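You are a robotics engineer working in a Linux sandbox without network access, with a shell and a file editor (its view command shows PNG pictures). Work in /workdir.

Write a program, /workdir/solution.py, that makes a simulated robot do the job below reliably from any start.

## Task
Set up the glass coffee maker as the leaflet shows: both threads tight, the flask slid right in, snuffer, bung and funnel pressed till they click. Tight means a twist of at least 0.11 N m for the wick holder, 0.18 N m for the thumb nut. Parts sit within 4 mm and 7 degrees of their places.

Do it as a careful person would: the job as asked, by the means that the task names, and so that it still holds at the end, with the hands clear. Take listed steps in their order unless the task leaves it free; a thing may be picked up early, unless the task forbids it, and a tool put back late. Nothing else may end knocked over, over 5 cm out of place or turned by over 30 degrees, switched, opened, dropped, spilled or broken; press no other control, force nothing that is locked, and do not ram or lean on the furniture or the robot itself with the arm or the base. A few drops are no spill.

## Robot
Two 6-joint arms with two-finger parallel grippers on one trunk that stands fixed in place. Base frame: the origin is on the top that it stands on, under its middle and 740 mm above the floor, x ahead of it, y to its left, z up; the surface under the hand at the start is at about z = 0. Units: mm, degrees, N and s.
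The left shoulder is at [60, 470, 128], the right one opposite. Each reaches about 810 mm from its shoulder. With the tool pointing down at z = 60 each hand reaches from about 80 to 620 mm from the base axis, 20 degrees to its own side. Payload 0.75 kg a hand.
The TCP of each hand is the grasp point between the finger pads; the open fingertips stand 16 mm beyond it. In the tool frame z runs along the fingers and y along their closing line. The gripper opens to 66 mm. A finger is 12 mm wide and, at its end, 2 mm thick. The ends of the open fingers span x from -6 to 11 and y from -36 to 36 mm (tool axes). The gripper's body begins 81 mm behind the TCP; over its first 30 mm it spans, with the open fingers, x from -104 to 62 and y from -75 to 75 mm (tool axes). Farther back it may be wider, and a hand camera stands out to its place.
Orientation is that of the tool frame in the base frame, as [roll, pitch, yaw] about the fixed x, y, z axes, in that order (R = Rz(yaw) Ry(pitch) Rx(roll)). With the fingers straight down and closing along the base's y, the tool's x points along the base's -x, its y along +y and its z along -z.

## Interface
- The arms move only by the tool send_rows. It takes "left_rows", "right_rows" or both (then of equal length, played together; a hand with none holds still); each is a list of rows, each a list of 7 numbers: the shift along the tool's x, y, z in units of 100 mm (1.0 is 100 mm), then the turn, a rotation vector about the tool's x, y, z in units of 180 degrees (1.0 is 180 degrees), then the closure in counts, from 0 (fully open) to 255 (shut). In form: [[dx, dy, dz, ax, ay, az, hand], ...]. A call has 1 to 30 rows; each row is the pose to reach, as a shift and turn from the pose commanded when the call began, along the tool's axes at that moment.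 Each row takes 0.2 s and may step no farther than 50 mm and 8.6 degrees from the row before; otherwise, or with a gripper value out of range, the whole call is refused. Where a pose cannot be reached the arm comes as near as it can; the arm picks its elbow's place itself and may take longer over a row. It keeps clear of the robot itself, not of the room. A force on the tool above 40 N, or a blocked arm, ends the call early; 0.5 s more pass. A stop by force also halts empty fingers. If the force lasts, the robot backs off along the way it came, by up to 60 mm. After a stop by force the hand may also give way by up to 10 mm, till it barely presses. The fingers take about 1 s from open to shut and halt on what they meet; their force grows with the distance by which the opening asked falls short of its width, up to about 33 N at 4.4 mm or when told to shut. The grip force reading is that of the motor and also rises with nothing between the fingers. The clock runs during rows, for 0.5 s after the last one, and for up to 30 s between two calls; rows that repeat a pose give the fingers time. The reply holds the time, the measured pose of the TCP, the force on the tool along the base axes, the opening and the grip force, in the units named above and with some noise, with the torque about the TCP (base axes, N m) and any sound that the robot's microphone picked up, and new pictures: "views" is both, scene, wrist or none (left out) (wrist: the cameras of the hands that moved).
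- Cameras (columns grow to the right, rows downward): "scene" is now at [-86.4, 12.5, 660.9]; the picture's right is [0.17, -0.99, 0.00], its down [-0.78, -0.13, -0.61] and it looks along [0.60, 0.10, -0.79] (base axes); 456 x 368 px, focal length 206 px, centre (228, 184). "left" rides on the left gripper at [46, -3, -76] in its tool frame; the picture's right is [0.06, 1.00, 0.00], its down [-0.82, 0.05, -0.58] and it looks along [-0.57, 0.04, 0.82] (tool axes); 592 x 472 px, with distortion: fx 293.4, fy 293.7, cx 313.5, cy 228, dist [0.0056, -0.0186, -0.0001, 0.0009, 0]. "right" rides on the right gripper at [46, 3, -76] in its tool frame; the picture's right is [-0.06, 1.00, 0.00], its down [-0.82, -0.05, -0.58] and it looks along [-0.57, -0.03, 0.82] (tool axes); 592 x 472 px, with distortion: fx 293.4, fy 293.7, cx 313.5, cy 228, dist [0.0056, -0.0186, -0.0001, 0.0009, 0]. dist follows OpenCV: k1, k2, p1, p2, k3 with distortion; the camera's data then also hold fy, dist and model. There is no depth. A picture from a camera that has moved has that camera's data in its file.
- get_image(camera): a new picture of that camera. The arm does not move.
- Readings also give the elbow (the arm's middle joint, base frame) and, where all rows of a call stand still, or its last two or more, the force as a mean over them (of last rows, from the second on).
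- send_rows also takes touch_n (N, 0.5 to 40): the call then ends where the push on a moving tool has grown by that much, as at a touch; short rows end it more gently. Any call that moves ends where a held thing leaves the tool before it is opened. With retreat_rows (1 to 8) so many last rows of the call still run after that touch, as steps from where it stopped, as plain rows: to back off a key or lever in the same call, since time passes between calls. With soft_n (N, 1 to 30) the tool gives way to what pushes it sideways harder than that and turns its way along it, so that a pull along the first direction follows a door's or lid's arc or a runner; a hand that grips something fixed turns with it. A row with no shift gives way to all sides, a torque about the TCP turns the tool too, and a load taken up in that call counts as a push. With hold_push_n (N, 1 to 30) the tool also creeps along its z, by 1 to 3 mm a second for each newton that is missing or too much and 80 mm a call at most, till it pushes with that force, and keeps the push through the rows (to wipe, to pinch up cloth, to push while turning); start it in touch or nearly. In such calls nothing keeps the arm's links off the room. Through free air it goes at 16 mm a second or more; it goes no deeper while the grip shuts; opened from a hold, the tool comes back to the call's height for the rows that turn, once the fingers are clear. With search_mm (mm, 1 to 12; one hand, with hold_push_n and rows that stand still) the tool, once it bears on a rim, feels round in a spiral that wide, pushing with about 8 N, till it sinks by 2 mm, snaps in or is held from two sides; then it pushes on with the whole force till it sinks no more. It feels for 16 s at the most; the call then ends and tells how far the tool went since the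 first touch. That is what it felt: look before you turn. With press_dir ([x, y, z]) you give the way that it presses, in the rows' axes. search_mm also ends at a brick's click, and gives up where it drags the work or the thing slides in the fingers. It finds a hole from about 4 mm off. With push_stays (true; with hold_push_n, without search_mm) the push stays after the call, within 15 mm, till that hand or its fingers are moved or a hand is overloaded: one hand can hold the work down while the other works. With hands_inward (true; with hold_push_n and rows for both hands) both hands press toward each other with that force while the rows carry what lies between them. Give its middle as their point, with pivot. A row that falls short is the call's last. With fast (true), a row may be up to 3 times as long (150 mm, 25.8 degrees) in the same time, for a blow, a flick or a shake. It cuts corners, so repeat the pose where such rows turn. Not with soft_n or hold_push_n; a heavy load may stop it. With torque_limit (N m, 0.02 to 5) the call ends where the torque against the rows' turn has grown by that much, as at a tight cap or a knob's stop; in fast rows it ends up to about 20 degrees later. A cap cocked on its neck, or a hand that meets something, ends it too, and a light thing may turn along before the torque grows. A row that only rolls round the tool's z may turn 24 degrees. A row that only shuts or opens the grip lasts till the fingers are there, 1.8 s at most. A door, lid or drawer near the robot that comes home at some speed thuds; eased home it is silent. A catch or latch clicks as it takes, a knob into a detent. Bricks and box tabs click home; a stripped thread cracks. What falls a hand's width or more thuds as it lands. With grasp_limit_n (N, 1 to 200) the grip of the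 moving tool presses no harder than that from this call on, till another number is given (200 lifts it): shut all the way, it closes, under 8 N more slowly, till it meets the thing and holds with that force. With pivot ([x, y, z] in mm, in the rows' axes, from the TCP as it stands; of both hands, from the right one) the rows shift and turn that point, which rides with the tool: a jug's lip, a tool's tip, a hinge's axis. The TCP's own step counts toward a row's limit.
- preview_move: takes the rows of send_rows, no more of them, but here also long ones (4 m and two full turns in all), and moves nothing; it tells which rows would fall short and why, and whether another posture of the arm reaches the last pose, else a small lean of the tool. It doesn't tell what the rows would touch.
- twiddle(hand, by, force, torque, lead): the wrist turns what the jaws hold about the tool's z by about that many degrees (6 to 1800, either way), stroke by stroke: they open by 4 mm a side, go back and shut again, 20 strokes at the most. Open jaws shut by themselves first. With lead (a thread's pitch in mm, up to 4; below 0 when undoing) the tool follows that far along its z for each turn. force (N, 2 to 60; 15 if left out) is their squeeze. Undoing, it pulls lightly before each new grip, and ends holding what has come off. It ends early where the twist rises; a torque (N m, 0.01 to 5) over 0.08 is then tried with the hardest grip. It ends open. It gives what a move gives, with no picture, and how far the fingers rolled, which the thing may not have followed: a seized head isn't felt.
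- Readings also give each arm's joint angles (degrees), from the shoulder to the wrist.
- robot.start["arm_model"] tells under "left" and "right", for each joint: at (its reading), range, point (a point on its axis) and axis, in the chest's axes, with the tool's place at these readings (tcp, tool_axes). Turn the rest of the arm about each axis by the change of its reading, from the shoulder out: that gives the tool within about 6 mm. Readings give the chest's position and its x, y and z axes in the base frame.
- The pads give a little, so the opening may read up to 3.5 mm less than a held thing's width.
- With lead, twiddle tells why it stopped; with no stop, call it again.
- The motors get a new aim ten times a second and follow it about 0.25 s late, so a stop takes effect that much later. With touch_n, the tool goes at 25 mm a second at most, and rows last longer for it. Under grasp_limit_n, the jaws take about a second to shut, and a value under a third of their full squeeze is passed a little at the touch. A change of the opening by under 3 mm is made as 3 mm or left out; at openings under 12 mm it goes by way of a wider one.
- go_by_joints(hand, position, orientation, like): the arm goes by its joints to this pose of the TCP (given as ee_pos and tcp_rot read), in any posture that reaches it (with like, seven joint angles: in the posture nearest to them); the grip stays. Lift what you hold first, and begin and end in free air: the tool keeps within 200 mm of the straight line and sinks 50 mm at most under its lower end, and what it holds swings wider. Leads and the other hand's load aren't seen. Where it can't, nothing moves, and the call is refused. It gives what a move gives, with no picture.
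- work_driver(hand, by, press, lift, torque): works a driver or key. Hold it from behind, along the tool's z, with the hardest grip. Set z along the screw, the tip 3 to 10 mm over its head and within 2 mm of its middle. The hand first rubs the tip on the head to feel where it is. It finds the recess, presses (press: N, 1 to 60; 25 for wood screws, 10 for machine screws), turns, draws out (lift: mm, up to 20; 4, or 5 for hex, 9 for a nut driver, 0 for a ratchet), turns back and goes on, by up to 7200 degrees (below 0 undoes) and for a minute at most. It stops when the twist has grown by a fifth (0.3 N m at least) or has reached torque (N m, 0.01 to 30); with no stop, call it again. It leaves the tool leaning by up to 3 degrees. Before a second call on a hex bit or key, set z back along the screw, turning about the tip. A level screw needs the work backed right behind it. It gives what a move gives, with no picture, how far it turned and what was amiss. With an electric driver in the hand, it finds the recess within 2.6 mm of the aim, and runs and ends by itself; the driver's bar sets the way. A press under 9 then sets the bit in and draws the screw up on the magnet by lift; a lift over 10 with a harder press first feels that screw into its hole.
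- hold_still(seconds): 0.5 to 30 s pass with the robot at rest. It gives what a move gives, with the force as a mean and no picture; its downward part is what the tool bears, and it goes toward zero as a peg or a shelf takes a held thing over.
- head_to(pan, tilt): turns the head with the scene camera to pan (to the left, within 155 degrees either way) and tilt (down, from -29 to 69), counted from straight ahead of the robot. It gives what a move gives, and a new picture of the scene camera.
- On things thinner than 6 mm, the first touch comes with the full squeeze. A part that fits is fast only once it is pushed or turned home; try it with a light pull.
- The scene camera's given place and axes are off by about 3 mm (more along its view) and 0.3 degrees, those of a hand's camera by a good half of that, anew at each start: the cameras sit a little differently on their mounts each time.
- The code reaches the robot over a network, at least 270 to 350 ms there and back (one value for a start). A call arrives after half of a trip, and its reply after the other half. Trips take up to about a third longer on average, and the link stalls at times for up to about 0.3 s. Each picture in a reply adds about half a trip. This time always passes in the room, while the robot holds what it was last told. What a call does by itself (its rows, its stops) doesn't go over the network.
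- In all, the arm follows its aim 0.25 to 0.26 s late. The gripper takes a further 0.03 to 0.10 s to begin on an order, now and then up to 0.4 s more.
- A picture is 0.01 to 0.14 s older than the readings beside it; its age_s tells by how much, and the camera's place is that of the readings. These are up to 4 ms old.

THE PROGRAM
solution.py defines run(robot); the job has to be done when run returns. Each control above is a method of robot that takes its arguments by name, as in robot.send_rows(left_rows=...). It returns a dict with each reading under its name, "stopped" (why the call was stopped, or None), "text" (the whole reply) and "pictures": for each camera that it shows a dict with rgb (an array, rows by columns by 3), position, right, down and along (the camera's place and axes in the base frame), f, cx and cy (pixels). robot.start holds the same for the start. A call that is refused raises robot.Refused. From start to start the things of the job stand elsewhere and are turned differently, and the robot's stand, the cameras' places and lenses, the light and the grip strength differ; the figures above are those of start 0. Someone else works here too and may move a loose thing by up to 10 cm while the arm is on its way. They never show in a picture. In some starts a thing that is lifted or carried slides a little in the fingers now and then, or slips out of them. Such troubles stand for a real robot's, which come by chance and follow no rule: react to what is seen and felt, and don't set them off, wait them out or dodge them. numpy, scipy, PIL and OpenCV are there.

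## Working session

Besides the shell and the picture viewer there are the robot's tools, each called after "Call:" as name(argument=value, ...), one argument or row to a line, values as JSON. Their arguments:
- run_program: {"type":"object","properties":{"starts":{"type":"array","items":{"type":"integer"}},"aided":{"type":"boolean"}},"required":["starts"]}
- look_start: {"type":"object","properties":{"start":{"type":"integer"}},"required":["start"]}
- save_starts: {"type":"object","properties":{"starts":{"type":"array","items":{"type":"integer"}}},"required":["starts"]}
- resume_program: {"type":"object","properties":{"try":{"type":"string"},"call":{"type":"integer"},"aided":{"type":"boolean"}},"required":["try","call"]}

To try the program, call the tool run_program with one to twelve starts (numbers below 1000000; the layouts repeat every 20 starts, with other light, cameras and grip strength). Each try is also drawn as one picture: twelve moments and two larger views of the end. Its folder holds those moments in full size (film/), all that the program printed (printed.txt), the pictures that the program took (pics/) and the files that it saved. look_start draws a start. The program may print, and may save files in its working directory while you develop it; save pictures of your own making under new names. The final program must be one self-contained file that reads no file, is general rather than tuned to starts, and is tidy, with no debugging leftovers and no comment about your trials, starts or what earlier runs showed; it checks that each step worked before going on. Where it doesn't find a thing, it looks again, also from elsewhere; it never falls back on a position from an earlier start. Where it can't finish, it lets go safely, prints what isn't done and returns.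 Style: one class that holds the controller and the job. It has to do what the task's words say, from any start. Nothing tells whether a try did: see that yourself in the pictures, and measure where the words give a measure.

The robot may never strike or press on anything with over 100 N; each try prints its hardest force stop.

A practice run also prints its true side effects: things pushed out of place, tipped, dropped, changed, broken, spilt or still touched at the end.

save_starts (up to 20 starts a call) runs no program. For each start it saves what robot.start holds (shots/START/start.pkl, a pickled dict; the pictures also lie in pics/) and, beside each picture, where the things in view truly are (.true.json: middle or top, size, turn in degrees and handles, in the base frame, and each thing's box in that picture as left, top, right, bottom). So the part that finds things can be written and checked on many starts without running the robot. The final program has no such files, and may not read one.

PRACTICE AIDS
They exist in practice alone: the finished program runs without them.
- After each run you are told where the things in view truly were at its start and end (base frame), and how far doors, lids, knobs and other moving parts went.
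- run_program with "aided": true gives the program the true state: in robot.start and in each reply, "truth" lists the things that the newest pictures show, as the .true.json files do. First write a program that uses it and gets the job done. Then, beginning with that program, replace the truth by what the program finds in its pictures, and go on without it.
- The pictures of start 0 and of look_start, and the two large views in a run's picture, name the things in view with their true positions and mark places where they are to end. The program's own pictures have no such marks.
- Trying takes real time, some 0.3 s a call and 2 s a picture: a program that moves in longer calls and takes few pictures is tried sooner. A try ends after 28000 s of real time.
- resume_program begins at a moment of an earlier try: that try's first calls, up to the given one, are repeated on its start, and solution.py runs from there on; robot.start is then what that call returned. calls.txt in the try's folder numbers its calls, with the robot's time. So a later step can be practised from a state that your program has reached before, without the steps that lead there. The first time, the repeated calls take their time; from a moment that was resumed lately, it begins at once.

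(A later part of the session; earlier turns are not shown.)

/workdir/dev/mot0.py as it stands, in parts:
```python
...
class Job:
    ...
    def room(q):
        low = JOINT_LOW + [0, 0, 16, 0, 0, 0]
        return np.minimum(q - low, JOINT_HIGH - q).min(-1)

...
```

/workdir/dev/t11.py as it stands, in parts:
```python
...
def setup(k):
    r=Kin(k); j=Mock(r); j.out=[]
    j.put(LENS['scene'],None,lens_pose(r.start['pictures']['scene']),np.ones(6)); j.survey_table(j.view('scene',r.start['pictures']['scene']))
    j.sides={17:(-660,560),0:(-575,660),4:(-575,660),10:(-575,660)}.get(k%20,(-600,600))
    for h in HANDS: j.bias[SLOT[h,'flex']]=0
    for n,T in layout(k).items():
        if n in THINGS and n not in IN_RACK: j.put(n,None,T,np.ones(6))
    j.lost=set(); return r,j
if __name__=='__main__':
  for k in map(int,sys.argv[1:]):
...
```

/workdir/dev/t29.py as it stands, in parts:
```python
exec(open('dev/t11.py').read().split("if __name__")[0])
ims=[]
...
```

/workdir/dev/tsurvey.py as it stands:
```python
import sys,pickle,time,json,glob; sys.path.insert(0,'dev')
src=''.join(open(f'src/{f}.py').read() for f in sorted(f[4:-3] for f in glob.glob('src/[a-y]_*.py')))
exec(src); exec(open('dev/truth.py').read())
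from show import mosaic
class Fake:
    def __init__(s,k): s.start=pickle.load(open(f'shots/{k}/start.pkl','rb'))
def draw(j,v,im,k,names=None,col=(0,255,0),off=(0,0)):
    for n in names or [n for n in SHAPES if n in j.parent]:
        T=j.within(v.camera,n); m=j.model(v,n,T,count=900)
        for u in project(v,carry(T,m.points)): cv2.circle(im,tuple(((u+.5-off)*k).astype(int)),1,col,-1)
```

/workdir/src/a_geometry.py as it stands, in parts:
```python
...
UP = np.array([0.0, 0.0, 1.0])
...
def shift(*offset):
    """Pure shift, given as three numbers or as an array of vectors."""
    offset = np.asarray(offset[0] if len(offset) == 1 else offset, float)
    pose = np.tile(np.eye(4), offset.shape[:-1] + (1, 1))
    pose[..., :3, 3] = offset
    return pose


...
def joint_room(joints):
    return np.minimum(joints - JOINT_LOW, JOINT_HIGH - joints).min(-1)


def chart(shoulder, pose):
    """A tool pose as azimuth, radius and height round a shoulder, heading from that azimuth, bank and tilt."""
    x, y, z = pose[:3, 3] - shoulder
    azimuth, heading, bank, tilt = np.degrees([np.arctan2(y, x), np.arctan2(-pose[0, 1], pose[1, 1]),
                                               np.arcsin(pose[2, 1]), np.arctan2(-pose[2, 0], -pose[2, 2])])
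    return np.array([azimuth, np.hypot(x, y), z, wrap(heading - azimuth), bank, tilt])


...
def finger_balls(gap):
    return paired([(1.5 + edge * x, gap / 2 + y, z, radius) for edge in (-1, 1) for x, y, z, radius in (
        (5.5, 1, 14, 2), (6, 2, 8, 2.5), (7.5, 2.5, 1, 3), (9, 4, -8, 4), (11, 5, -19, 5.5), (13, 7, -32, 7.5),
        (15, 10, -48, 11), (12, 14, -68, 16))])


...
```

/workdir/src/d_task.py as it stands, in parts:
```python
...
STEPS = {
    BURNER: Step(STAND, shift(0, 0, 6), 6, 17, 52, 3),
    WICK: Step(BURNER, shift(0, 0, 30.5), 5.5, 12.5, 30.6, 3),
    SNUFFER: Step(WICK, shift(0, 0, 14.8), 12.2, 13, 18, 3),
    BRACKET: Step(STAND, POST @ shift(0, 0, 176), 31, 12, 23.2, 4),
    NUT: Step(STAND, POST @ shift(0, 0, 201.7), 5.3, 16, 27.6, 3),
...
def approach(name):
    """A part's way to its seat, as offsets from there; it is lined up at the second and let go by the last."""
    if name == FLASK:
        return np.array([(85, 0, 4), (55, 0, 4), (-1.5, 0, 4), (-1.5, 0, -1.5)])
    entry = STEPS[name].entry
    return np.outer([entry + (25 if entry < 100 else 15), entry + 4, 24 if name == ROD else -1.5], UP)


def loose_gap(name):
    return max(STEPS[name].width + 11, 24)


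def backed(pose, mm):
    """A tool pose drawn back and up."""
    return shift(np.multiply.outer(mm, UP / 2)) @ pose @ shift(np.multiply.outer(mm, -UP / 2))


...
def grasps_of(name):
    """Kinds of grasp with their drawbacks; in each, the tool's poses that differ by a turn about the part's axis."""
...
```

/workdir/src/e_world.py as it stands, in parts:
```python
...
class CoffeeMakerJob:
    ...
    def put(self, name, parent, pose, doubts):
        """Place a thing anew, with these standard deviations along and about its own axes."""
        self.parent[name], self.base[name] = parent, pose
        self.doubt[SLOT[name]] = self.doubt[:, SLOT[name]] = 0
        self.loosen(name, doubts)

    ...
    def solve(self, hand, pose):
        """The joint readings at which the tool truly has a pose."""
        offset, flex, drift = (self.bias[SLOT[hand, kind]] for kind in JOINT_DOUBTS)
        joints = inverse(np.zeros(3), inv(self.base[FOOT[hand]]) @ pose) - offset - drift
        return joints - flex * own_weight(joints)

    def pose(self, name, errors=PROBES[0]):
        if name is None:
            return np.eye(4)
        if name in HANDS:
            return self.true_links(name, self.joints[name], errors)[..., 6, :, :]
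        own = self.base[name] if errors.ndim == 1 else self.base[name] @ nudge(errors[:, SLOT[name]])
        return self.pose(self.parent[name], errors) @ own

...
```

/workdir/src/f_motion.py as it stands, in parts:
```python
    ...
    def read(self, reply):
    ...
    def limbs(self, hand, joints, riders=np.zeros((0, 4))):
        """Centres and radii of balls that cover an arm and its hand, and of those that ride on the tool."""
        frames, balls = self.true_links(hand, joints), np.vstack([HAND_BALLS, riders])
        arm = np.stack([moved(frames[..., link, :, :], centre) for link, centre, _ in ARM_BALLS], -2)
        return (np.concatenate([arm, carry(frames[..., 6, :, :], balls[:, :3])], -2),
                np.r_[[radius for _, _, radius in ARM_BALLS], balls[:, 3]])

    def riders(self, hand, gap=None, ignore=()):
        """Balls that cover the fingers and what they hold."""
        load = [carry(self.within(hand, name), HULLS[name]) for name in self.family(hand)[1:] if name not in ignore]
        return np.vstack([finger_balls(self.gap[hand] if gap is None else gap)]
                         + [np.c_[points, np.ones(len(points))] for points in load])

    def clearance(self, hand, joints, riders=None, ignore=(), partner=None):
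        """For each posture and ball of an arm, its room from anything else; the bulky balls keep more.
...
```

View /workdir/pics/a.png

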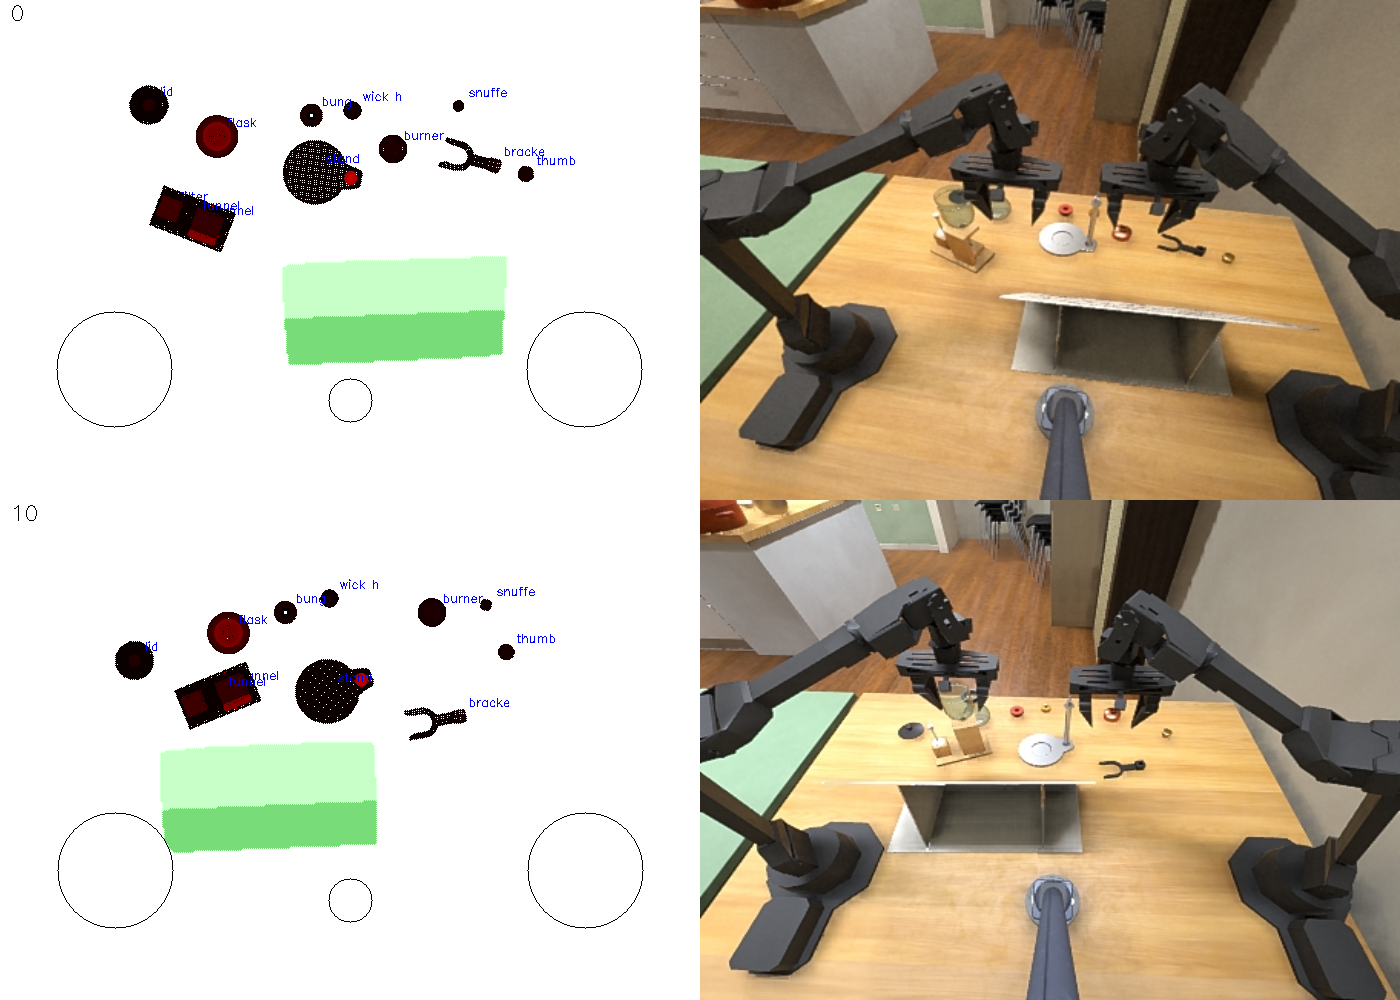

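```bash
cd /workdir && cat > dev/t30.py <<'E'
exec(open('dev/t11.py').read().split("if __name__")[0])
for k,name,h,what in eval(sys.argv[1]):
    r,j=setup(k)
    for n in STEPS:
        if n==name: break
        j.put(n,STEPS[n].base,STEPS[n].seat,np.ones(6))
    print('layout',k,name,h,what); st=STEPS[name]
    for _,G in grasps_of(name):
        if what=='pick': P=backed((j.pose(name)@G)[:,None],[0,25,70]); kw=dict(riders=finger_balls(min(st.width+24,66)))
        elif what=='lift': P=(shift(UP*max(40,st.entry+13))@j.pose(name)@G)[:,None]; kw=dict(ignore=[name])
        else: P=j.pose(st.base)@shift(approach(name))@st.seat@G[:,None]; kw=dict(riders=finger_balls(loose_gap(name)),ignore=[name])
        q=j.solve(h,P); jr=joint_room(q).min(-1); room=j.clearance(h,q.reshape(-1,6),partner=[],**kw).reshape(*q.shape[:2],-1); cl=room.min((1,2))
        b=np.argmax(np.minimum(jr,2)*10+cl); i,ball=np.unravel_index(room[b].argmin(),room[b].shape)
        print(f"  t{chart(j.shoulder[h],P[b,0])[5]:.0f} hd{chart(j.shoulder[h],P[b,0])[3]:.0f} jr{jr[b]:.0f} cl{cl[b]:.1f} pose{i} ball{ball}",j.limbs(h,q[b,i],kw.get('riders',j.riders(h)))[0][ball].round(),q[b,i].round())
E
python3 dev/t30.py "[(0,BUNG,'left','pick'),(10,FUNNEL,'left','pick'),(10,FUNNEL,'left','lift'),(15,FUNNEL,'left','lift'),(15,FUNNEL,'left','pick')]"
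```

```text
layout 0 bung left pick
  t-30 hd-165 jr13 cl-21.6 pose0 ball24 [489. 111. 177.] [-40.  46.  61.  12.  45. 156.]
  t-20 hd-165 jr8 cl-19.5 pose0 ball11 [320. 256. 251.] [-39.  54.  43.   6.  64. 162.]
  t-10 hd-90 jr-4 cl-23.4 pose0 ball9 [288. 272. 176.] [-41.  70.  11.  10.  99.  89.]
  t0 hd105 jr-4 cl-38.7 pose2 ball11 [339. 254. 224.] [ -38.   64.   11.    0.  105. -105.]
  t10 hd60 jr-3 cl-24.8 pose0 ball9 [289. 274. 177.] [-41.  69.  11.   9.  95. -61.]
  t20 hd30 jr9 cl-18.4 pose0 ball11 [318. 244. 239.] [-41.  57.  38.  12.  69. -36.]
  t30 hd15 jr20 cl-21.6 pose0 ball24 [489. 111. 177.] [-40.  46.  61.  12.  45. -24.]
  t40 hd-46 jr15 cl-26.2 pose0 ball12 [375. 304. 246.] [-28.  51.  56. -40.  55.  73.]
  t45 hd-46 jr16 cl-28.0 pose0 ball12 [375. 312. 245.] [-27.  50.  60. -48.  52.  81.]
  t50 hd-61 jr6 cl-23.1 pose0 ball11 [378. 329. 215.] [-24.  60.  44. -52.  69.  90.]
  t55 hd-61 jr6 cl-16.8 pose0 ball11 [380. 335. 211.] [-23.  60.  46. -58.  69.  95.]
  t60 hd-61 jr5 cl-11.1 pose0 ball11 [382. 340. 205.] [-22.  61.  48. -64.  69. 100.]
layout 10 funnel left pick
  t40 hd-96 jr7 cl2.3 pose0 ball56 [426. 266. 243.] [-15.  14.  79. -37. 103. 110.]
  t40 hd-81 jr15 cl2.3 pose0 ball72 [444. 255. 243.] [-16.  20.  70. -40.  95.  96.]
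  t45 hd-96 jr7 cl-0.2 pose0 ball56 [426. 267. 240.] [-13.  15.  79. -41. 104. 111.]
  t45 hd-81 jr16 cl-0.2 pose0 ball72 [444. 256. 240.] [-14.  21.  71. -44.  95.  98.]
  t50 hd-96 jr6 cl-3.0 pose0 ball56 [427. 268. 238.] [-12.  17.  80. -45. 105. 113.]
  t50 hd-81 jr17 cl-3.0 pose0 ball72 [445. 257. 238.] [-12.  21.  73. -49.  95. 100.]
  t55 hd-96 jr5 cl-5.2 pose0 ball56 [427. 268. 235.] [-10.  18.  81. -49. 107. 114.]
  t55 hd-95 jr2 cl-5.2 pose0 ball72 [449. 250. 235.] [-14.  31.  60. -52. 109. 105.]
  t60 hd-96 jr4 cl-5.8 pose0 ball56 [427. 268. 233.] [ -9.  20.  81. -53. 108. 115.]
  t60 hd-96 jr2 cl-5.8 pose0 ball72 [450. 251. 233.] [-13.  32.  61. -56. 110. 106.]
layout 10 funnel left lift
  t40 hd-1 jr50 cl76.2 pose0 ball0 [ 51. 476. 187.] [-37. -10.  85.  -1.  66.   1.]
  t40 hd6 jr49 cl76.2 pose0 ball0 [ 51. 476. 187.] [-31. -11.  85.   6.  66.  -9.]
  t45 hd-1 jr46 cl79.2 pose0 ball0 [ 49. 478. 186.] [-37. -13.  90.  -1.  58.   1.]
  t45 hd6 jr46 cl79.1 pose0 ball0 [ 48. 477. 186.] [-32. -14.  90.   7.  59. -10.]
  t50 hd-1 jr39 cl81.9 pose0 ball0 [ 47. 480. 186.] [-37. -16.  95.  -1.  51.   1.]
  t50 hd6 jr39 cl81.7 pose0 ball0 [ 46. 479. 186.] [-32. -16.  96.   9.  51. -11.]
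  t55 hd-1 jr31 cl84.3 pose0 ball0 [ 45. 481. 185.] [-37. -19. 100.  -1.  43.   2.]
  t55 hd6 jr32 cl84.1 pose0 ball0 [ 44. 480. 185.] [-32. -19. 101.  11.  44. -13.]
  t60 hd-1 jr24 cl86.3 pose0 ball0 [ 43. 483. 184.] [-37. -21. 105.  -2.  36.   2.]
  t60 hd6 jr25 cl86.1 pose0 ball0 [ 42. 482. 184.] [-33. -21. 105.  14.  37. -16.]
layout 15 funnel left lift
  t40 hd74 jr15 cl64.5 pose0 ball40 [-33. 110. 440.] [-117.   -7.   81.   42.  107.  -86.]
  t40 hd-80 jr11 cl91.8 pose0 ball43 [122. 224. 430.] [-66.  -4.  78. -42. 111.  90.]
  t45 hd74 jr16 cl65.2 pose0 ball40 [-40. 112. 434.] [-119.   -7.   84.   47.  106.  -88.]
  t45 hd-81 jr11 cl92.0 pose0 ball40 [117. 223. 434.] [-64.  -4.  81. -47. 111.  91.]
  t50 hd74 jr16 cl66.3 pose0 ball40 [-46. 114. 428.] [-122.   -7.   87.   51.  106.  -90.]
  t50 hd-81 jr11 cl91.8 pose0 ball40 [124. 224. 428.] [-62.  -4.  83. -51. 111.  93.]
  t55 hd75 jr16 cl64.2 pose0 ball19 [-49. 182. 366.] [-124.   -7.   90.   56.  106.  -92.]
  t55 hd-81 jr11 cl91.4 pose0 ball40 [129. 225. 421.] [-60.  -4.  86. -56. 111.  94.]
  t60 hd-78 jr7 cl61.2 pose0 ball8 [ 14. 532. 418.] [-53. -15. 100. -59. 115.  99.]
  t60 hd-81 jr11 cl90.9 pose0 ball40 [135. 226. 414.] [-58.  -4.  88. -60. 111.  96.]
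layout 15 funnel left pick
  t40 hd-95 jr8 cl2.3 pose0 ball56 [ 84. 192. 243.] [-64. -11. 110. -35. 102. 119.]
  t40 hd-107 jr3 cl2.3 pose0 ball72 [ 77. 158. 243.] [-73.   5.  92. -33. 107. 123.]
  t45 hd-95 jr7 cl-0.2 pose0 ball56 [ 85. 192. 240.] [-62.  -9. 110. -38. 104. 122.]
  t45 hd-94 jr9 cl-0.2 pose0 ball72 [ 83. 164. 240.] [-67.   1.  98. -40. 102. 116.]
  t50 hd-95 jr5 cl-3.0 pose0 ball56 [ 86. 192. 238.] [-60.  -7. 111. -41. 106. 124.]
  t50 hd-94 jr8 cl-3.0 pose0 ball72 [ 84. 164. 238.] [-66.   3.  99. -44. 103. 118.]
  t55 hd-95 jr4 cl-5.2 pose0 ball56 [ 86. 192. 235.] [-58.  -6. 112. -44. 108. 125.]
  t55 hd-94 jr7 cl-5.2 pose0 ball72 [ 84. 164. 235.] [-64.   4. 100. -47. 105. 120.]
  t60 hd-95 jr2 cl-5.8 pose0 ball56 [ 87. 192. 233.] [-57.  -4. 113. -47. 110. 127.]
  t60 hd-94 jr6 cl-5.8 pose0 ball72 [ 84. 164. 233.] [-63.   6. 101. -50. 107. 121.]
```

```bash
cd /workdir; ls; wc -l src/*
```

```text
dev
lg
mk.sh
mkp.sh
old
pics
rs
runs
shots
sl
solution.py
src
start0
t11out
tab.py
  227 src/a_geometry.py
  180 src/b_shapes.py
  183 src/c_vision.py
   68 src/d_task.py
  361 src/e_world.py
  264 src/f_motion.py
   74 src/g_survey.py
  388 src/h_skills.py
 1745 total
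```

```bash
cd /workdir; cat src/a_geometry.py src/b_shapes.py
```

```text
"""Set up the glass coffee maker with two arms.

Poses are 4 x 4 matrices; lengths are in mm, angles in degrees and forces in N.
"""
from collections import namedtuple
from contextlib import suppress
from functools import cache
from types import SimpleNamespace

import cv2
import numpy as np
from scipy.spatial.distance import cdist
from scipy.spatial.transform import Rotation

X, Y, Z = range(3)
UP = np.array([0.0, 0.0, 1.0])
PROBE = 1e-3


# ------------------------------------------------------------------ poses

def shift(*offset):
    """Pure shift, given as three numbers or as an array of vectors."""
    offset = np.asarray(offset[0] if len(offset) == 1 else offset, float)
    pose = np.tile(np.eye(4), offset.shape[:-1] + (1, 1))
    pose[..., :3, 3] = offset
    return pose


def spin(axis, degrees):
    """Pure turn about X, Y or Z."""
    angle = np.radians(np.asarray(degrees, float))
    i, j = (axis + 1) % 3, (axis + 2) % 3
    pose = np.tile(np.eye(4), angle.shape + (1, 1))
    pose[..., i, i] = pose[..., j, j] = np.cos(angle)
    pose[..., j, i] = np.sin(angle)
    pose[..., i, j] = -np.sin(angle)
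    return pose


def nudge(six):
    """The pose with this shift and rotation vector."""
    six = np.asarray(six, float)
    pose = shift(six[..., :3])
    pose[..., :3, :3] = Rotation.from_rotvec(np.radians(six[..., 3:])).as_matrix()
    return pose


def six_of(pose):
    """The shift and rotation vector of a pose."""
    turn = Rotation.from_matrix(pose[..., :3, :3]).as_rotvec()
    return np.concatenate([pose[..., :3, 3], np.degrees(turn)], -1)


def scatter(doubts, frame=np.eye(4)):
    """The covariance of a pose, from standard deviations along and about the axes of a frame given in its own."""
    moves = six_of(frame @ nudge(PROBE * np.diag(doubts)) @ inv(frame)) / PROBE
    return moves.T @ moves


def facing(point, direction):
    """A frame at a point with its z axis along a direction."""
    return (shift(point) @ spin(Z, np.degrees(np.arctan2(direction[1], direction[0])))
            @ spin(Y, np.degrees(np.arctan2(norm(direction[:2]), direction[2]))))


def carry(pose, points):
    return points @ np.swapaxes(pose[..., :3, :3], -1, -2) + pose[..., None, :3, 3]


def line(start, end, mm, degrees):
    """Poses on the straight way from start to end, at most these steps apart."""
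    way = six_of(inv(start) @ end)
    count = int(max(norm(way[:3]) / mm, norm(way[3:]) / degrees)) + 1
    return start @ nudge(np.arange(1, count + 1)[:, None] / count * way)


def moved(pose, point):
    return (pose @ [*point, 1])[..., :3]


def lean_of(pose):
    """How far a pose's z axis is from upright."""
    return np.degrees(np.arccos(np.clip(pose[..., 2, 2], -1, 1)))


def heading_of(pose):
    return np.degrees(np.arctan2(pose[..., 1, 0], pose[..., 0, 0]))


def wrap(degrees):
    return (np.asarray(degrees) + 180) % 360 - 180


def norm(vectors):
    return np.linalg.norm(vectors, axis=-1)


def unit(vectors):
    return vectors / np.maximum(norm(vectors), 1e-9)[..., None]


inv = np.linalg.inv


# -------------------------------------------------------------------- arm

HANDS = ("left", "right")
OTHER = {"left": "right", "right": "left"}
UPPER_ARM = np.array([59.55, 0.0, 300.0])
FOREARM, HAND_LENGTH = 300.0, 199.8
JOINT_AXES = (Z, Y, Y, Z, Y, Z)
JOINT_OFFSETS = shift([(0, 0, 0), (0, 0, 0), UPPER_ARM, (0, 0, FOREARM), (0, 0, 0), (0, 0, 0)])
JOINT_LOW = np.array([-170.0, -60, 14, -170, 12, -170])
JOINT_HIGH = np.array([170.0, 66, 170, 170, 122, 170])
JOINT_EFFORT = np.array([1.0, 1.0, 0.8, 0.5, 0.5, 0.3])
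LINK_WEIGHTS = ((1, 7.8, (42, 0, 210)), (2, 7.4, (0, 0, 165)), (5, 9.3, (-6, 0, 90)))
FRICTION = np.array([0.31, 0.21, 0.25, 0.08, 0.1, 0.27])
LOAD_FRICTION = np.array([0.0, 0.07, 0.06, 0, 0, 0])
LEAST_TURN = np.array([0.25, 0.08, 0.08, 0, 0, 0.4])
SAG = np.array([0.0, 0.15, 0.15, 1.3, 0.6, 0.0])
COMPLIANCE = np.degrees(1 / np.array([43.0, 265, 227, 20, 37.1, 22]))
CHART_SCALE = np.array([6.0, 1, 1, 1.2, 3, 3])
WIDEST = 66.0
PAD = shift(0, 0, 8)


def links(shoulder, joints):
    """The frames after each joint and, last, that of the tool."""
    frames = [shift(shoulder)]
    for k, axis in enumerate(JOINT_AXES):
        frames.append(frames[-1] @ JOINT_OFFSETS[k] @ spin(axis, joints[..., k]))
    return np.stack(frames[1:] + [frames[-1] @ shift(0, 0, HAND_LENGTH)], -3)


def twists(frames):
    """Per joint, the motion (shift at the origin, turn) that one radian of it gives."""
    axes = np.stack([frames[..., k, :3, axis] for k, axis in enumerate(JOINT_AXES)], -2)
    return np.concatenate([np.cross(frames[..., :6, :3, 3], axes), axes], -1)


def joint_torques(frames, point, force):
    """The torques (N m) that a force at a point exerts on the joints."""
    wrench = np.concatenate([np.broadcast_to(force, point.shape), np.cross(point, force)], -1)
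    return (twists(frames) @ wrench[..., None])[..., 0] / 1000


def own_weight(joints):
    frames = links(np.zeros(3), joints)
    return sum(joint_torques(frames, moved(frames[..., link, :, :], centre), -weight * UP)
               * (np.arange(6) <= link) for link, weight, centre in LINK_WEIGHTS)


def friction(joints):
    """How far the joints trail their orders."""
    return FRICTION + LOAD_FRICTION * np.abs(own_weight(joints))


def inverse(shoulder, pose):
    """The joints for a tool pose, elbow up and wrist bent forward."""
    wrist = pose[..., :3, 3] - HAND_LENGTH * pose[..., :3, 2] - shoulder
    upper, crank = norm(UPPER_ARM), np.arctan2(UPPER_ARM[0], UPPER_ARM[2])
    bend = np.arccos(np.clip((norm(wrist) ** 2 - upper ** 2 - FOREARM ** 2) / (2 * upper * FOREARM), -1, 1))
    lean = (np.arctan2(norm(wrist[..., :2]), wrist[..., 2]) - crank
            - np.arctan2(FOREARM * np.sin(bend), upper + FOREARM * np.cos(bend)))
    arm = np.degrees([np.arctan2(wrist[..., 1], wrist[..., 0]), lean, bend + crank])
    rest = np.swapaxes(spin(Z, arm[0]) @ spin(Y, arm[1] + arm[2]), -1, -2) @ pose
    hand = np.degrees([np.arctan2(rest[..., 1, 2], rest[..., 0, 2]), np.arccos(np.clip(rest[..., 2, 2], -1, 1)),
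                       np.arctan2(rest[..., 2, 1], -rest[..., 2, 0])])
    return np.stack([*arm, *hand], -1)


def joint_room(joints):
    return np.minimum(joints - JOINT_LOW, JOINT_HIGH - joints).min(-1)


def chart(shoulder, pose):
    """A tool pose as azimuth, radius and height round a shoulder, heading from that azimuth, bank and tilt."""
    x, y, z = pose[:3, 3] - shoulder
    azimuth, heading, bank, tilt = np.degrees([np.arctan2(y, x), np.arctan2(-pose[0, 1], pose[1, 1]),
                                               np.arcsin(pose[2, 1]), np.arctan2(-pose[2, 0], -pose[2, 2])])
    return np.array([azimuth, np.hypot(x, y), z, wrap(heading - azimuth), bank, tilt])


def unchart(shoulder, charted):
    azimuth, radius, z, heading, bank, tilt = np.moveaxis(charted, -1, 0)
    return (shift(shoulder) @ spin(Z, azimuth) @ shift(np.stack([radius, 0 * z, z], -1))
            @ spin(Z, heading) @ spin(X, bank) @ spin(Y, 180 - tilt))


def hand_pose(point, heading, tilt):
    """The tool with its pads at a point, closing level; tilt swings the fingers from straight down toward heading."""
    return shift(point) @ spin(Z, heading) @ spin(Y, 180 - np.asarray(tilt, float)) @ inv(PAD)


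def paired(balls):
    """Balls (x, y, z, radius) and their mirror images across y."""
    balls = np.array(balls, float)
    return np.vstack([balls, balls * [1, -1, 1, 1]])


def finger_balls(gap):
    return paired([(1.5 + edge * x, gap / 2 + y, z, radius) for edge in (-1, 1) for x, y, z, radius in (
        (5.5, 1, 14, 2), (6, 2, 8, 2.5), (7.5, 2.5, 1, 3), (9, 4, -8, 4), (11, 5, -19, 5.5), (13, 7, -32, 7.5),
        (15, 10, -48, 11), (12, 14, -68, 16))])


def finger_slices(gap):
    """The corners of convex pieces that make up the fingers."""
    cuts = [[(3 + edge * width, gap / 2 + y, z) for edge in (-1, 1) for y in (0, thickness)]
            for z, width, thickness in FINGER_CUTS]
    pieces = np.array([near + far for near, far in zip(cuts, cuts[1:])])
    return np.vstack([pieces, pieces * [1, -1, 1]])


FINGER_CUTS = ((16, 6, 2), (6, 8.5, 4.6), (-10, 12, 8.7), (-28, 17, 13.3), (-42, 23, 17), (-46, 22, 42), (-72, 22, 42))
HAND_BALLS = np.vstack([
    [(48, 0, -80, 15), (28, 0, -88, 13), (0, 0, -100, 22), (-45, 0, -125, 20), (0, 0, -130, 36), (0, 0, -165, 34),
     (0, 0, -200, 38)],
    paired([(-72, 8, -120, 19), (-92, 12, -104, 20), (-102, 12, -122, 19)]),
    paired([(x, y, -96, 15) for x in (-8, 8) for y in (20, 42, 63)])])
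ARM_BALLS = ([(1, (0, 0, z), 32) for z in range(60, 271, 30)] + [(1, (0, 0, 300), 42), (2, (0, 0, 0), 45)]
             + [(2, (0, 0, z), 30 if z < 150 else 36) for z in range(30, 271, 30)])
ARM_END, HAND_END = len(ARM_BALLS), len(ARM_BALLS) + len(HAND_BALLS)
FIXED_BALLS = np.vstack([
    paired([(60, 470, 10, 112), (60, 470, 110, 85), (-50, 470, 10, 68), (-100, 470, 10, 68), (-145, 470, 10, 68)]),
    [(0, 0, 20, 54)] + [(-0.25 * z, 0, z, 19) for z in range(60, 560, 12)]])


# ----------------------------------------------------------------- shapes

STAND, BURNER, WICK, SNUFFER = "stand", "burner", "wick holder", "snuffer"
BRACKET, NUT, FLASK, BUNG = "bracket", "thumb nut", "flask", "bung"
FUNNEL, ROD, LID, RACK, FULL_RACK = "funnel", "filter rod", "lid", "funnel holder", "holder with funnel and rod"
THINGS = (STAND, BURNER, WICK, SNUFFER, BRACKET, NUT, FLASK, BUNG, FUNNEL, ROD, LID, RACK)
POST = shift(-72, 0, 0)
FIELD_SCALE, FIELD_RIM = 3, 12


def solid(paint, outline, heights=None, frame=np.eye(4)):
    """A body turned from an (r, z) outline or, with heights, drawn up from an (x, y) outline."""
    outline = np.array(outline, float)
    drawn = outline.copy()
    if heights is None:
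        drawn[drawn[:, 0] == 0, 0] = -FIELD_RIM
    corner = drawn.min(0) - FIELD_RIM
    size = np.ceil((drawn.max(0) + FIELD_RIM - corner) * FIELD_SCALE).astype(int)
    inside = np.zeros(size[::-1], np.uint8)
    cv2.fillPoly(inside, [np.round((drawn - corner) * FIELD_SCALE).astype(np.int32)], 1)
    field = cv2.distanceTransform(1 - inside, cv2.DIST_L2, 5) - cv2.distanceTransform(inside, cv2.DIST_L2, 5)
    return SimpleNamespace(paint=paint, outline=outline, heights=heights, frame=frame, unframe=inv(frame),
                           corner=corner, field=field.T / FIELD_SCALE)


def box(paint, xs, ys, zs):
    return solid(paint, [(xs[0], ys[0]), (xs[1], ys[0]), (xs[1], ys[1]), (xs[0], ys[1])], zs)


def placed(solids, pose):
    return [SimpleNamespace(**{**vars(body), "frame": pose @ body.frame, "unframe": body.unframe @ inv(pose)})
            for body in solids]


def arc(x, y, radius, start, end, count):
    angles = np.radians(np.linspace(start, end, count))
    return list(zip(x + radius * np.cos(angles), y + radius * np.sin(angles)))


def mirrored(half):
    return half + [(x, -y) for x, y in half[::-1]]


def distance_to(solids, points):
    """Signed distance from points to a shape; a solid painted None is a hole in those before it."""
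    distance = np.full(points.shape[:-1], np.inf)
    for body in solids:
        local = points @ body.unframe[:3, :3].T + body.unframe[:3, 3]
        flat = local[..., :2] if body.heights else np.stack([norm(local[..., :2]), local[..., 2]], -1)
        cell = (flat - body.corner) * FIELD_SCALE
        nearest = np.clip(cell, 0, np.array(body.field.shape) - 1)
        index = np.rint(nearest).astype(int)
        gap = body.field[index[..., 0], index[..., 1]] + norm(cell - nearest) / FIELD_SCALE
        if body.heights:
            beyond = np.maximum(body.heights[0] - local[..., 2], local[..., 2] - body.heights[1])
            gap = np.hypot(np.maximum(gap, 0), np.maximum(beyond, 0)) + np.minimum(np.maximum(gap, beyond), 0)
        distance = np.minimum(distance, gap) if body.paint else np.maximum(distance, -gap)
    return distance


def rim_points(outline, step):
    """Points along a closed outline, with the outward normals."""
    sides = np.roll(outline, -1, 0) - outline
    ends = np.cumsum(norm(sides))
    along = np.arange(step / 2, ends[-1], step)
    side = np.searchsorted(ends, along)
    forward = unit(sides[side])
    return outline[side] + sides[side] + (along - ends[side])[:, None] * forward, forward[:, ::-1] * [1, -1]


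@cache
def skin(name, step):
    """Evenly spread points on a thing's surface, with their normals and paints."""
    points, normals, paints = [], [], []
    for body in filter(lambda body: body.paint, SHAPES[name]):
        rim, outward = rim_points(body.outline, step)
        if body.heights:
            low, high = body.heights
            levels = np.linspace(low, high, 2 * int((high - low) / step + 1) + 1)[1::2]
            rows = [(*at, z, *out, 0) for at, out in zip(rim, outward) for z in levels]
            stride = max(1, round(step * FIELD_SCALE))
            grid = np.argwhere(body.field[::stride, ::stride] < -0.5) * stride / FIELD_SCALE + body.corner
            rows += [(*at, z, 0, 0, out) for at in grid for z, out in ((low, -1), (high, 1))]
        else:
            rows = [(r * c, r * s, z, nr * c, nr * s, nz) for (r, z), (nr, nz) in zip(rim, outward) if r > 0.1
                    for c, s in arc(0, 0, 1, z * 40, z * 40 + 360, int(6.3 * r / step) + 3)[1:]]
        rows = np.array(rows).reshape(-1, 6)
        points.append(carry(body.frame, rows[:, :3]))
        normals.append(rows[:, 3:] @ body.frame[:3, :3].T)
        paints += [body.paint] * len(rows)
    return np.vstack(points), np.vstack(normals), np.array(paints)


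def spread_out(points, count):
    """Some of the points, each as far as may be from those before it."""
    chosen = [points[norm(points).argmax()]]
    while len(chosen) < count:
        chosen.append(points[cdist(points, chosen).min(1).argmax()])
    return np.array(chosen)


def contour(solids, eye, step):
    """Points on a shape's edges and silhouettes, each with the normal of the plane through its edge and the eye."""
    points, tangents = [], []
    for body in solids:
        viewpoint = moved(body.unframe, eye)
        sides = unit(np.roll(body.outline, -1, 0) - body.outline)
        sharp = (sides * np.roll(sides, 1, 0)).sum(1) < 0.88
        rim, outward = rim_points(body.outline, step)
        if body.heights:
            facing = ((viewpoint[:2] - body.outline) * sides[:, ::-1]) @ [1, -1] > 0
            rows = [(*at, z, -out[1], out[0], 0) for at, out in zip(rim, outward) for z in body.heights]
            rows += [(*at, z, 0, 0, 1) for at in body.outline[sharp | (facing != np.roll(facing, 1))]
                     for z in np.arange(body.heights[0] + step / 2, body.heights[1], step)]
        else:
            rows = [(r * c, r * s, z, -s, c, 0) for r, z in body.outline[sharp] if r > 1
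                    for c, s in arc(0, 0, 1, 0, 360, int(6.3 * r / step) + 5)[1:]]
            bearing, distance = np.arctan2(viewpoint[1], viewpoint[0]), norm(viewpoint[:2])
            for (r, z), (nr, nz) in zip(rim, outward):
                reach = r * nr - nz * (viewpoint[2] - z)
                if r > 0.5 and abs(reach) < abs(nr) * distance:
                    rows += [(r * np.cos(angle), r * np.sin(angle), z, -nz * np.cos(angle), -nz * np.sin(angle), nr)
                             for angle in bearing + np.arccos(reach / nr / distance) * np.array([-1, 1])]
        rows = np.array(rows).reshape(-1, 6)
        points.append(carry(body.frame, rows[:, :3]))
        tangents.append(rows[:, 3:] @ body.frame[:3, :3].T)
    points = np.vstack(points)
    return points, unit(np.cross(np.vstack(tangents), points - eye))


SHAPES = {
    STAND: [
        solid("steel", mirrored(arc(0, 0, 62, 2, 156.3, 40) + [(-88, 16.7), (-92, 11.7)]), (0, 11.7)),
        solid(None, [(0, 5), (27.8, 5), (27.8, 11.7), (0, 11.7)]),
        solid("steel", [(0, 11.7), (10.8, 11.7), (6.9, 22.9), (6.9, 174), (11.7, 174), (11.7, 176.5), (0, 176.5)],
              frame=POST),
        box("steel", (-76.6, -67.4), (-4.6, 4.6), (176.5, 193.9)),
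        solid("steel", [(0, 193.9), (2.4, 193.9), (2.4, 207), (0, 207)], frame=POST)],
    BURNER: [solid("copper", [(0, 0), (25.8, 0), (25.8, 22), (20.3, 26), (10.9, 26), (10.9, 36), (7.85, 36), (7.85, 26),
                              (0, 26)])],
    WICK: [
        solid("brass", [(0, 0), (15.3, 0), (15.3, 14.8), (4.6, 14.8), (4.6, 21.6), (0, 21.6)]),
        solid("white", [(0, 21.6), (3.3, 21.6), (3.3, 27), (0, 27)])],
    SNUFFER: [solid("steel", [(0, 0), (9, 0), (9, 15.3), (5, 17.4), (0, 18)])],
    NUT: [solid("brass", [(0, 0), (9, 0), (9, 13.3), (13.9, 13.3), (13.9, 22.7), (0, 23)])],
    BUNG: [solid("red", [(7, 0), (14.8, 0), (14.8, 13.9), (20.7, 13.9), (20.7, 23.8), (8.7, 23.8), (7, 21.8)])],
    FLASK: [
        solid("glass", [(0, 0)] + arc(0, 35.6, 40, -62, 62, 14) + [(18.3, 110.2), (0, 110.2)]),
        solid("dark", [(18.6, 110.2), (25.9, 110.2), (25.9, 125), (18.6, 125)])],
    LID: [solid("dark", [(0, 0), (30.7, 0), (30.7, 5.5), (37, 5.5), (37, 8.5), (5.2, 12.2), (5.2, 25.5)]
                + arc(7.5, 28.5, 3, -90, 0, 5) + arc(6.5, 29.4, 4, 0, 90, 6) + [(0, 33.4)])],
    BRACKET: [
        solid("dark", mirrored([(12.4, 8.6), (9.4, 11.6), (-9.6, 11.6), (-12.6, 8.6)]), (0, 20)),
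        box(None, (-4.8, 4.8), (-4.8, 4.8), (0, 20)),
        solid("dark", mirrored(arc(72.2, 0, 19.9, 175, 90, 10) + [(95.4, 19.9), (103.4, 23.9), (103.4, 28)]
                               + arc(72.2, 0, 28, 90, 161.5, 10) + [(12.4, 8.9)]), (0, 10))],
    FUNNEL: [
        solid("glass", [(4.3, 0), (6.8, 0), (6.8, 112), (14, 112), (14, 127), (19.5, 128), (24.5, 131), (28.8, 136),
                        (32.2, 143), (34.3, 150), (35, 159), (35, 217.5), (32.8, 217.5), (32.8, 159), (30, 144),
                        (23, 133), (4.3, 130)]),
        solid("white", [(35.1, 201.5), (35.4, 201.5), (35.4, 204.5), (35.1, 204.5)])],
    ROD: [solid("white", [(0, 0), (3, 0), (3, 43), (17, 43), (17, 45), (10.5, 53), (3, 53), (3, 100.6), (6.5, 102.6),
                          (6.5, 117), (0, 117)])],
    RACK: [
        box("wood", (-75, 75), (-40, 40), (0, 11.5)), box("wood", (-58, -4), (-23.5, 23), (119, 130)),
        box("wood", (-58, -4), (-23.5, 23), (40, 50)), box("wood", (-58, -4), (23, 33.6), (11.5, 130)),
        box("wood", (30.5, 69.5), (-22, 17), (11.5, 60))],
}
IN_RACK = {FUNNEL: shift(-30, 0, 18), ROD: shift(50, 0, 16)}
ANGULAR = (STAND, BRACKET, RACK, FULL_RACK)
SHAPES[FULL_RACK] = SHAPES[RACK] + [body for name, seat in IN_RACK.items() for body in placed(SHAPES[name], seat)]
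TRUNK = [solid("dark", [(0, 0), (45, 0), (45, 90), (0, 90)]),
         solid("dark", [(0, 0), (32, 0), (32, 700), (0, 700)], frame=spin(Y, -8))]
ARM_BASE = [solid("dark", [(0, 0), (116, 0), (110, 60), (108, 150), (60, 185), (0, 185)])]
SKINS = {name: skin(name, 4)[0] for name in SHAPES}
HULLS = {name: spread_out(points, 60) for name, points in SKINS.items()}
GIRTH = {name: norm(points[:, :2]).max() for name, points in SKINS.items()}
BULK = {name: norm(points).max() for name, points in SKINS.items()}
```

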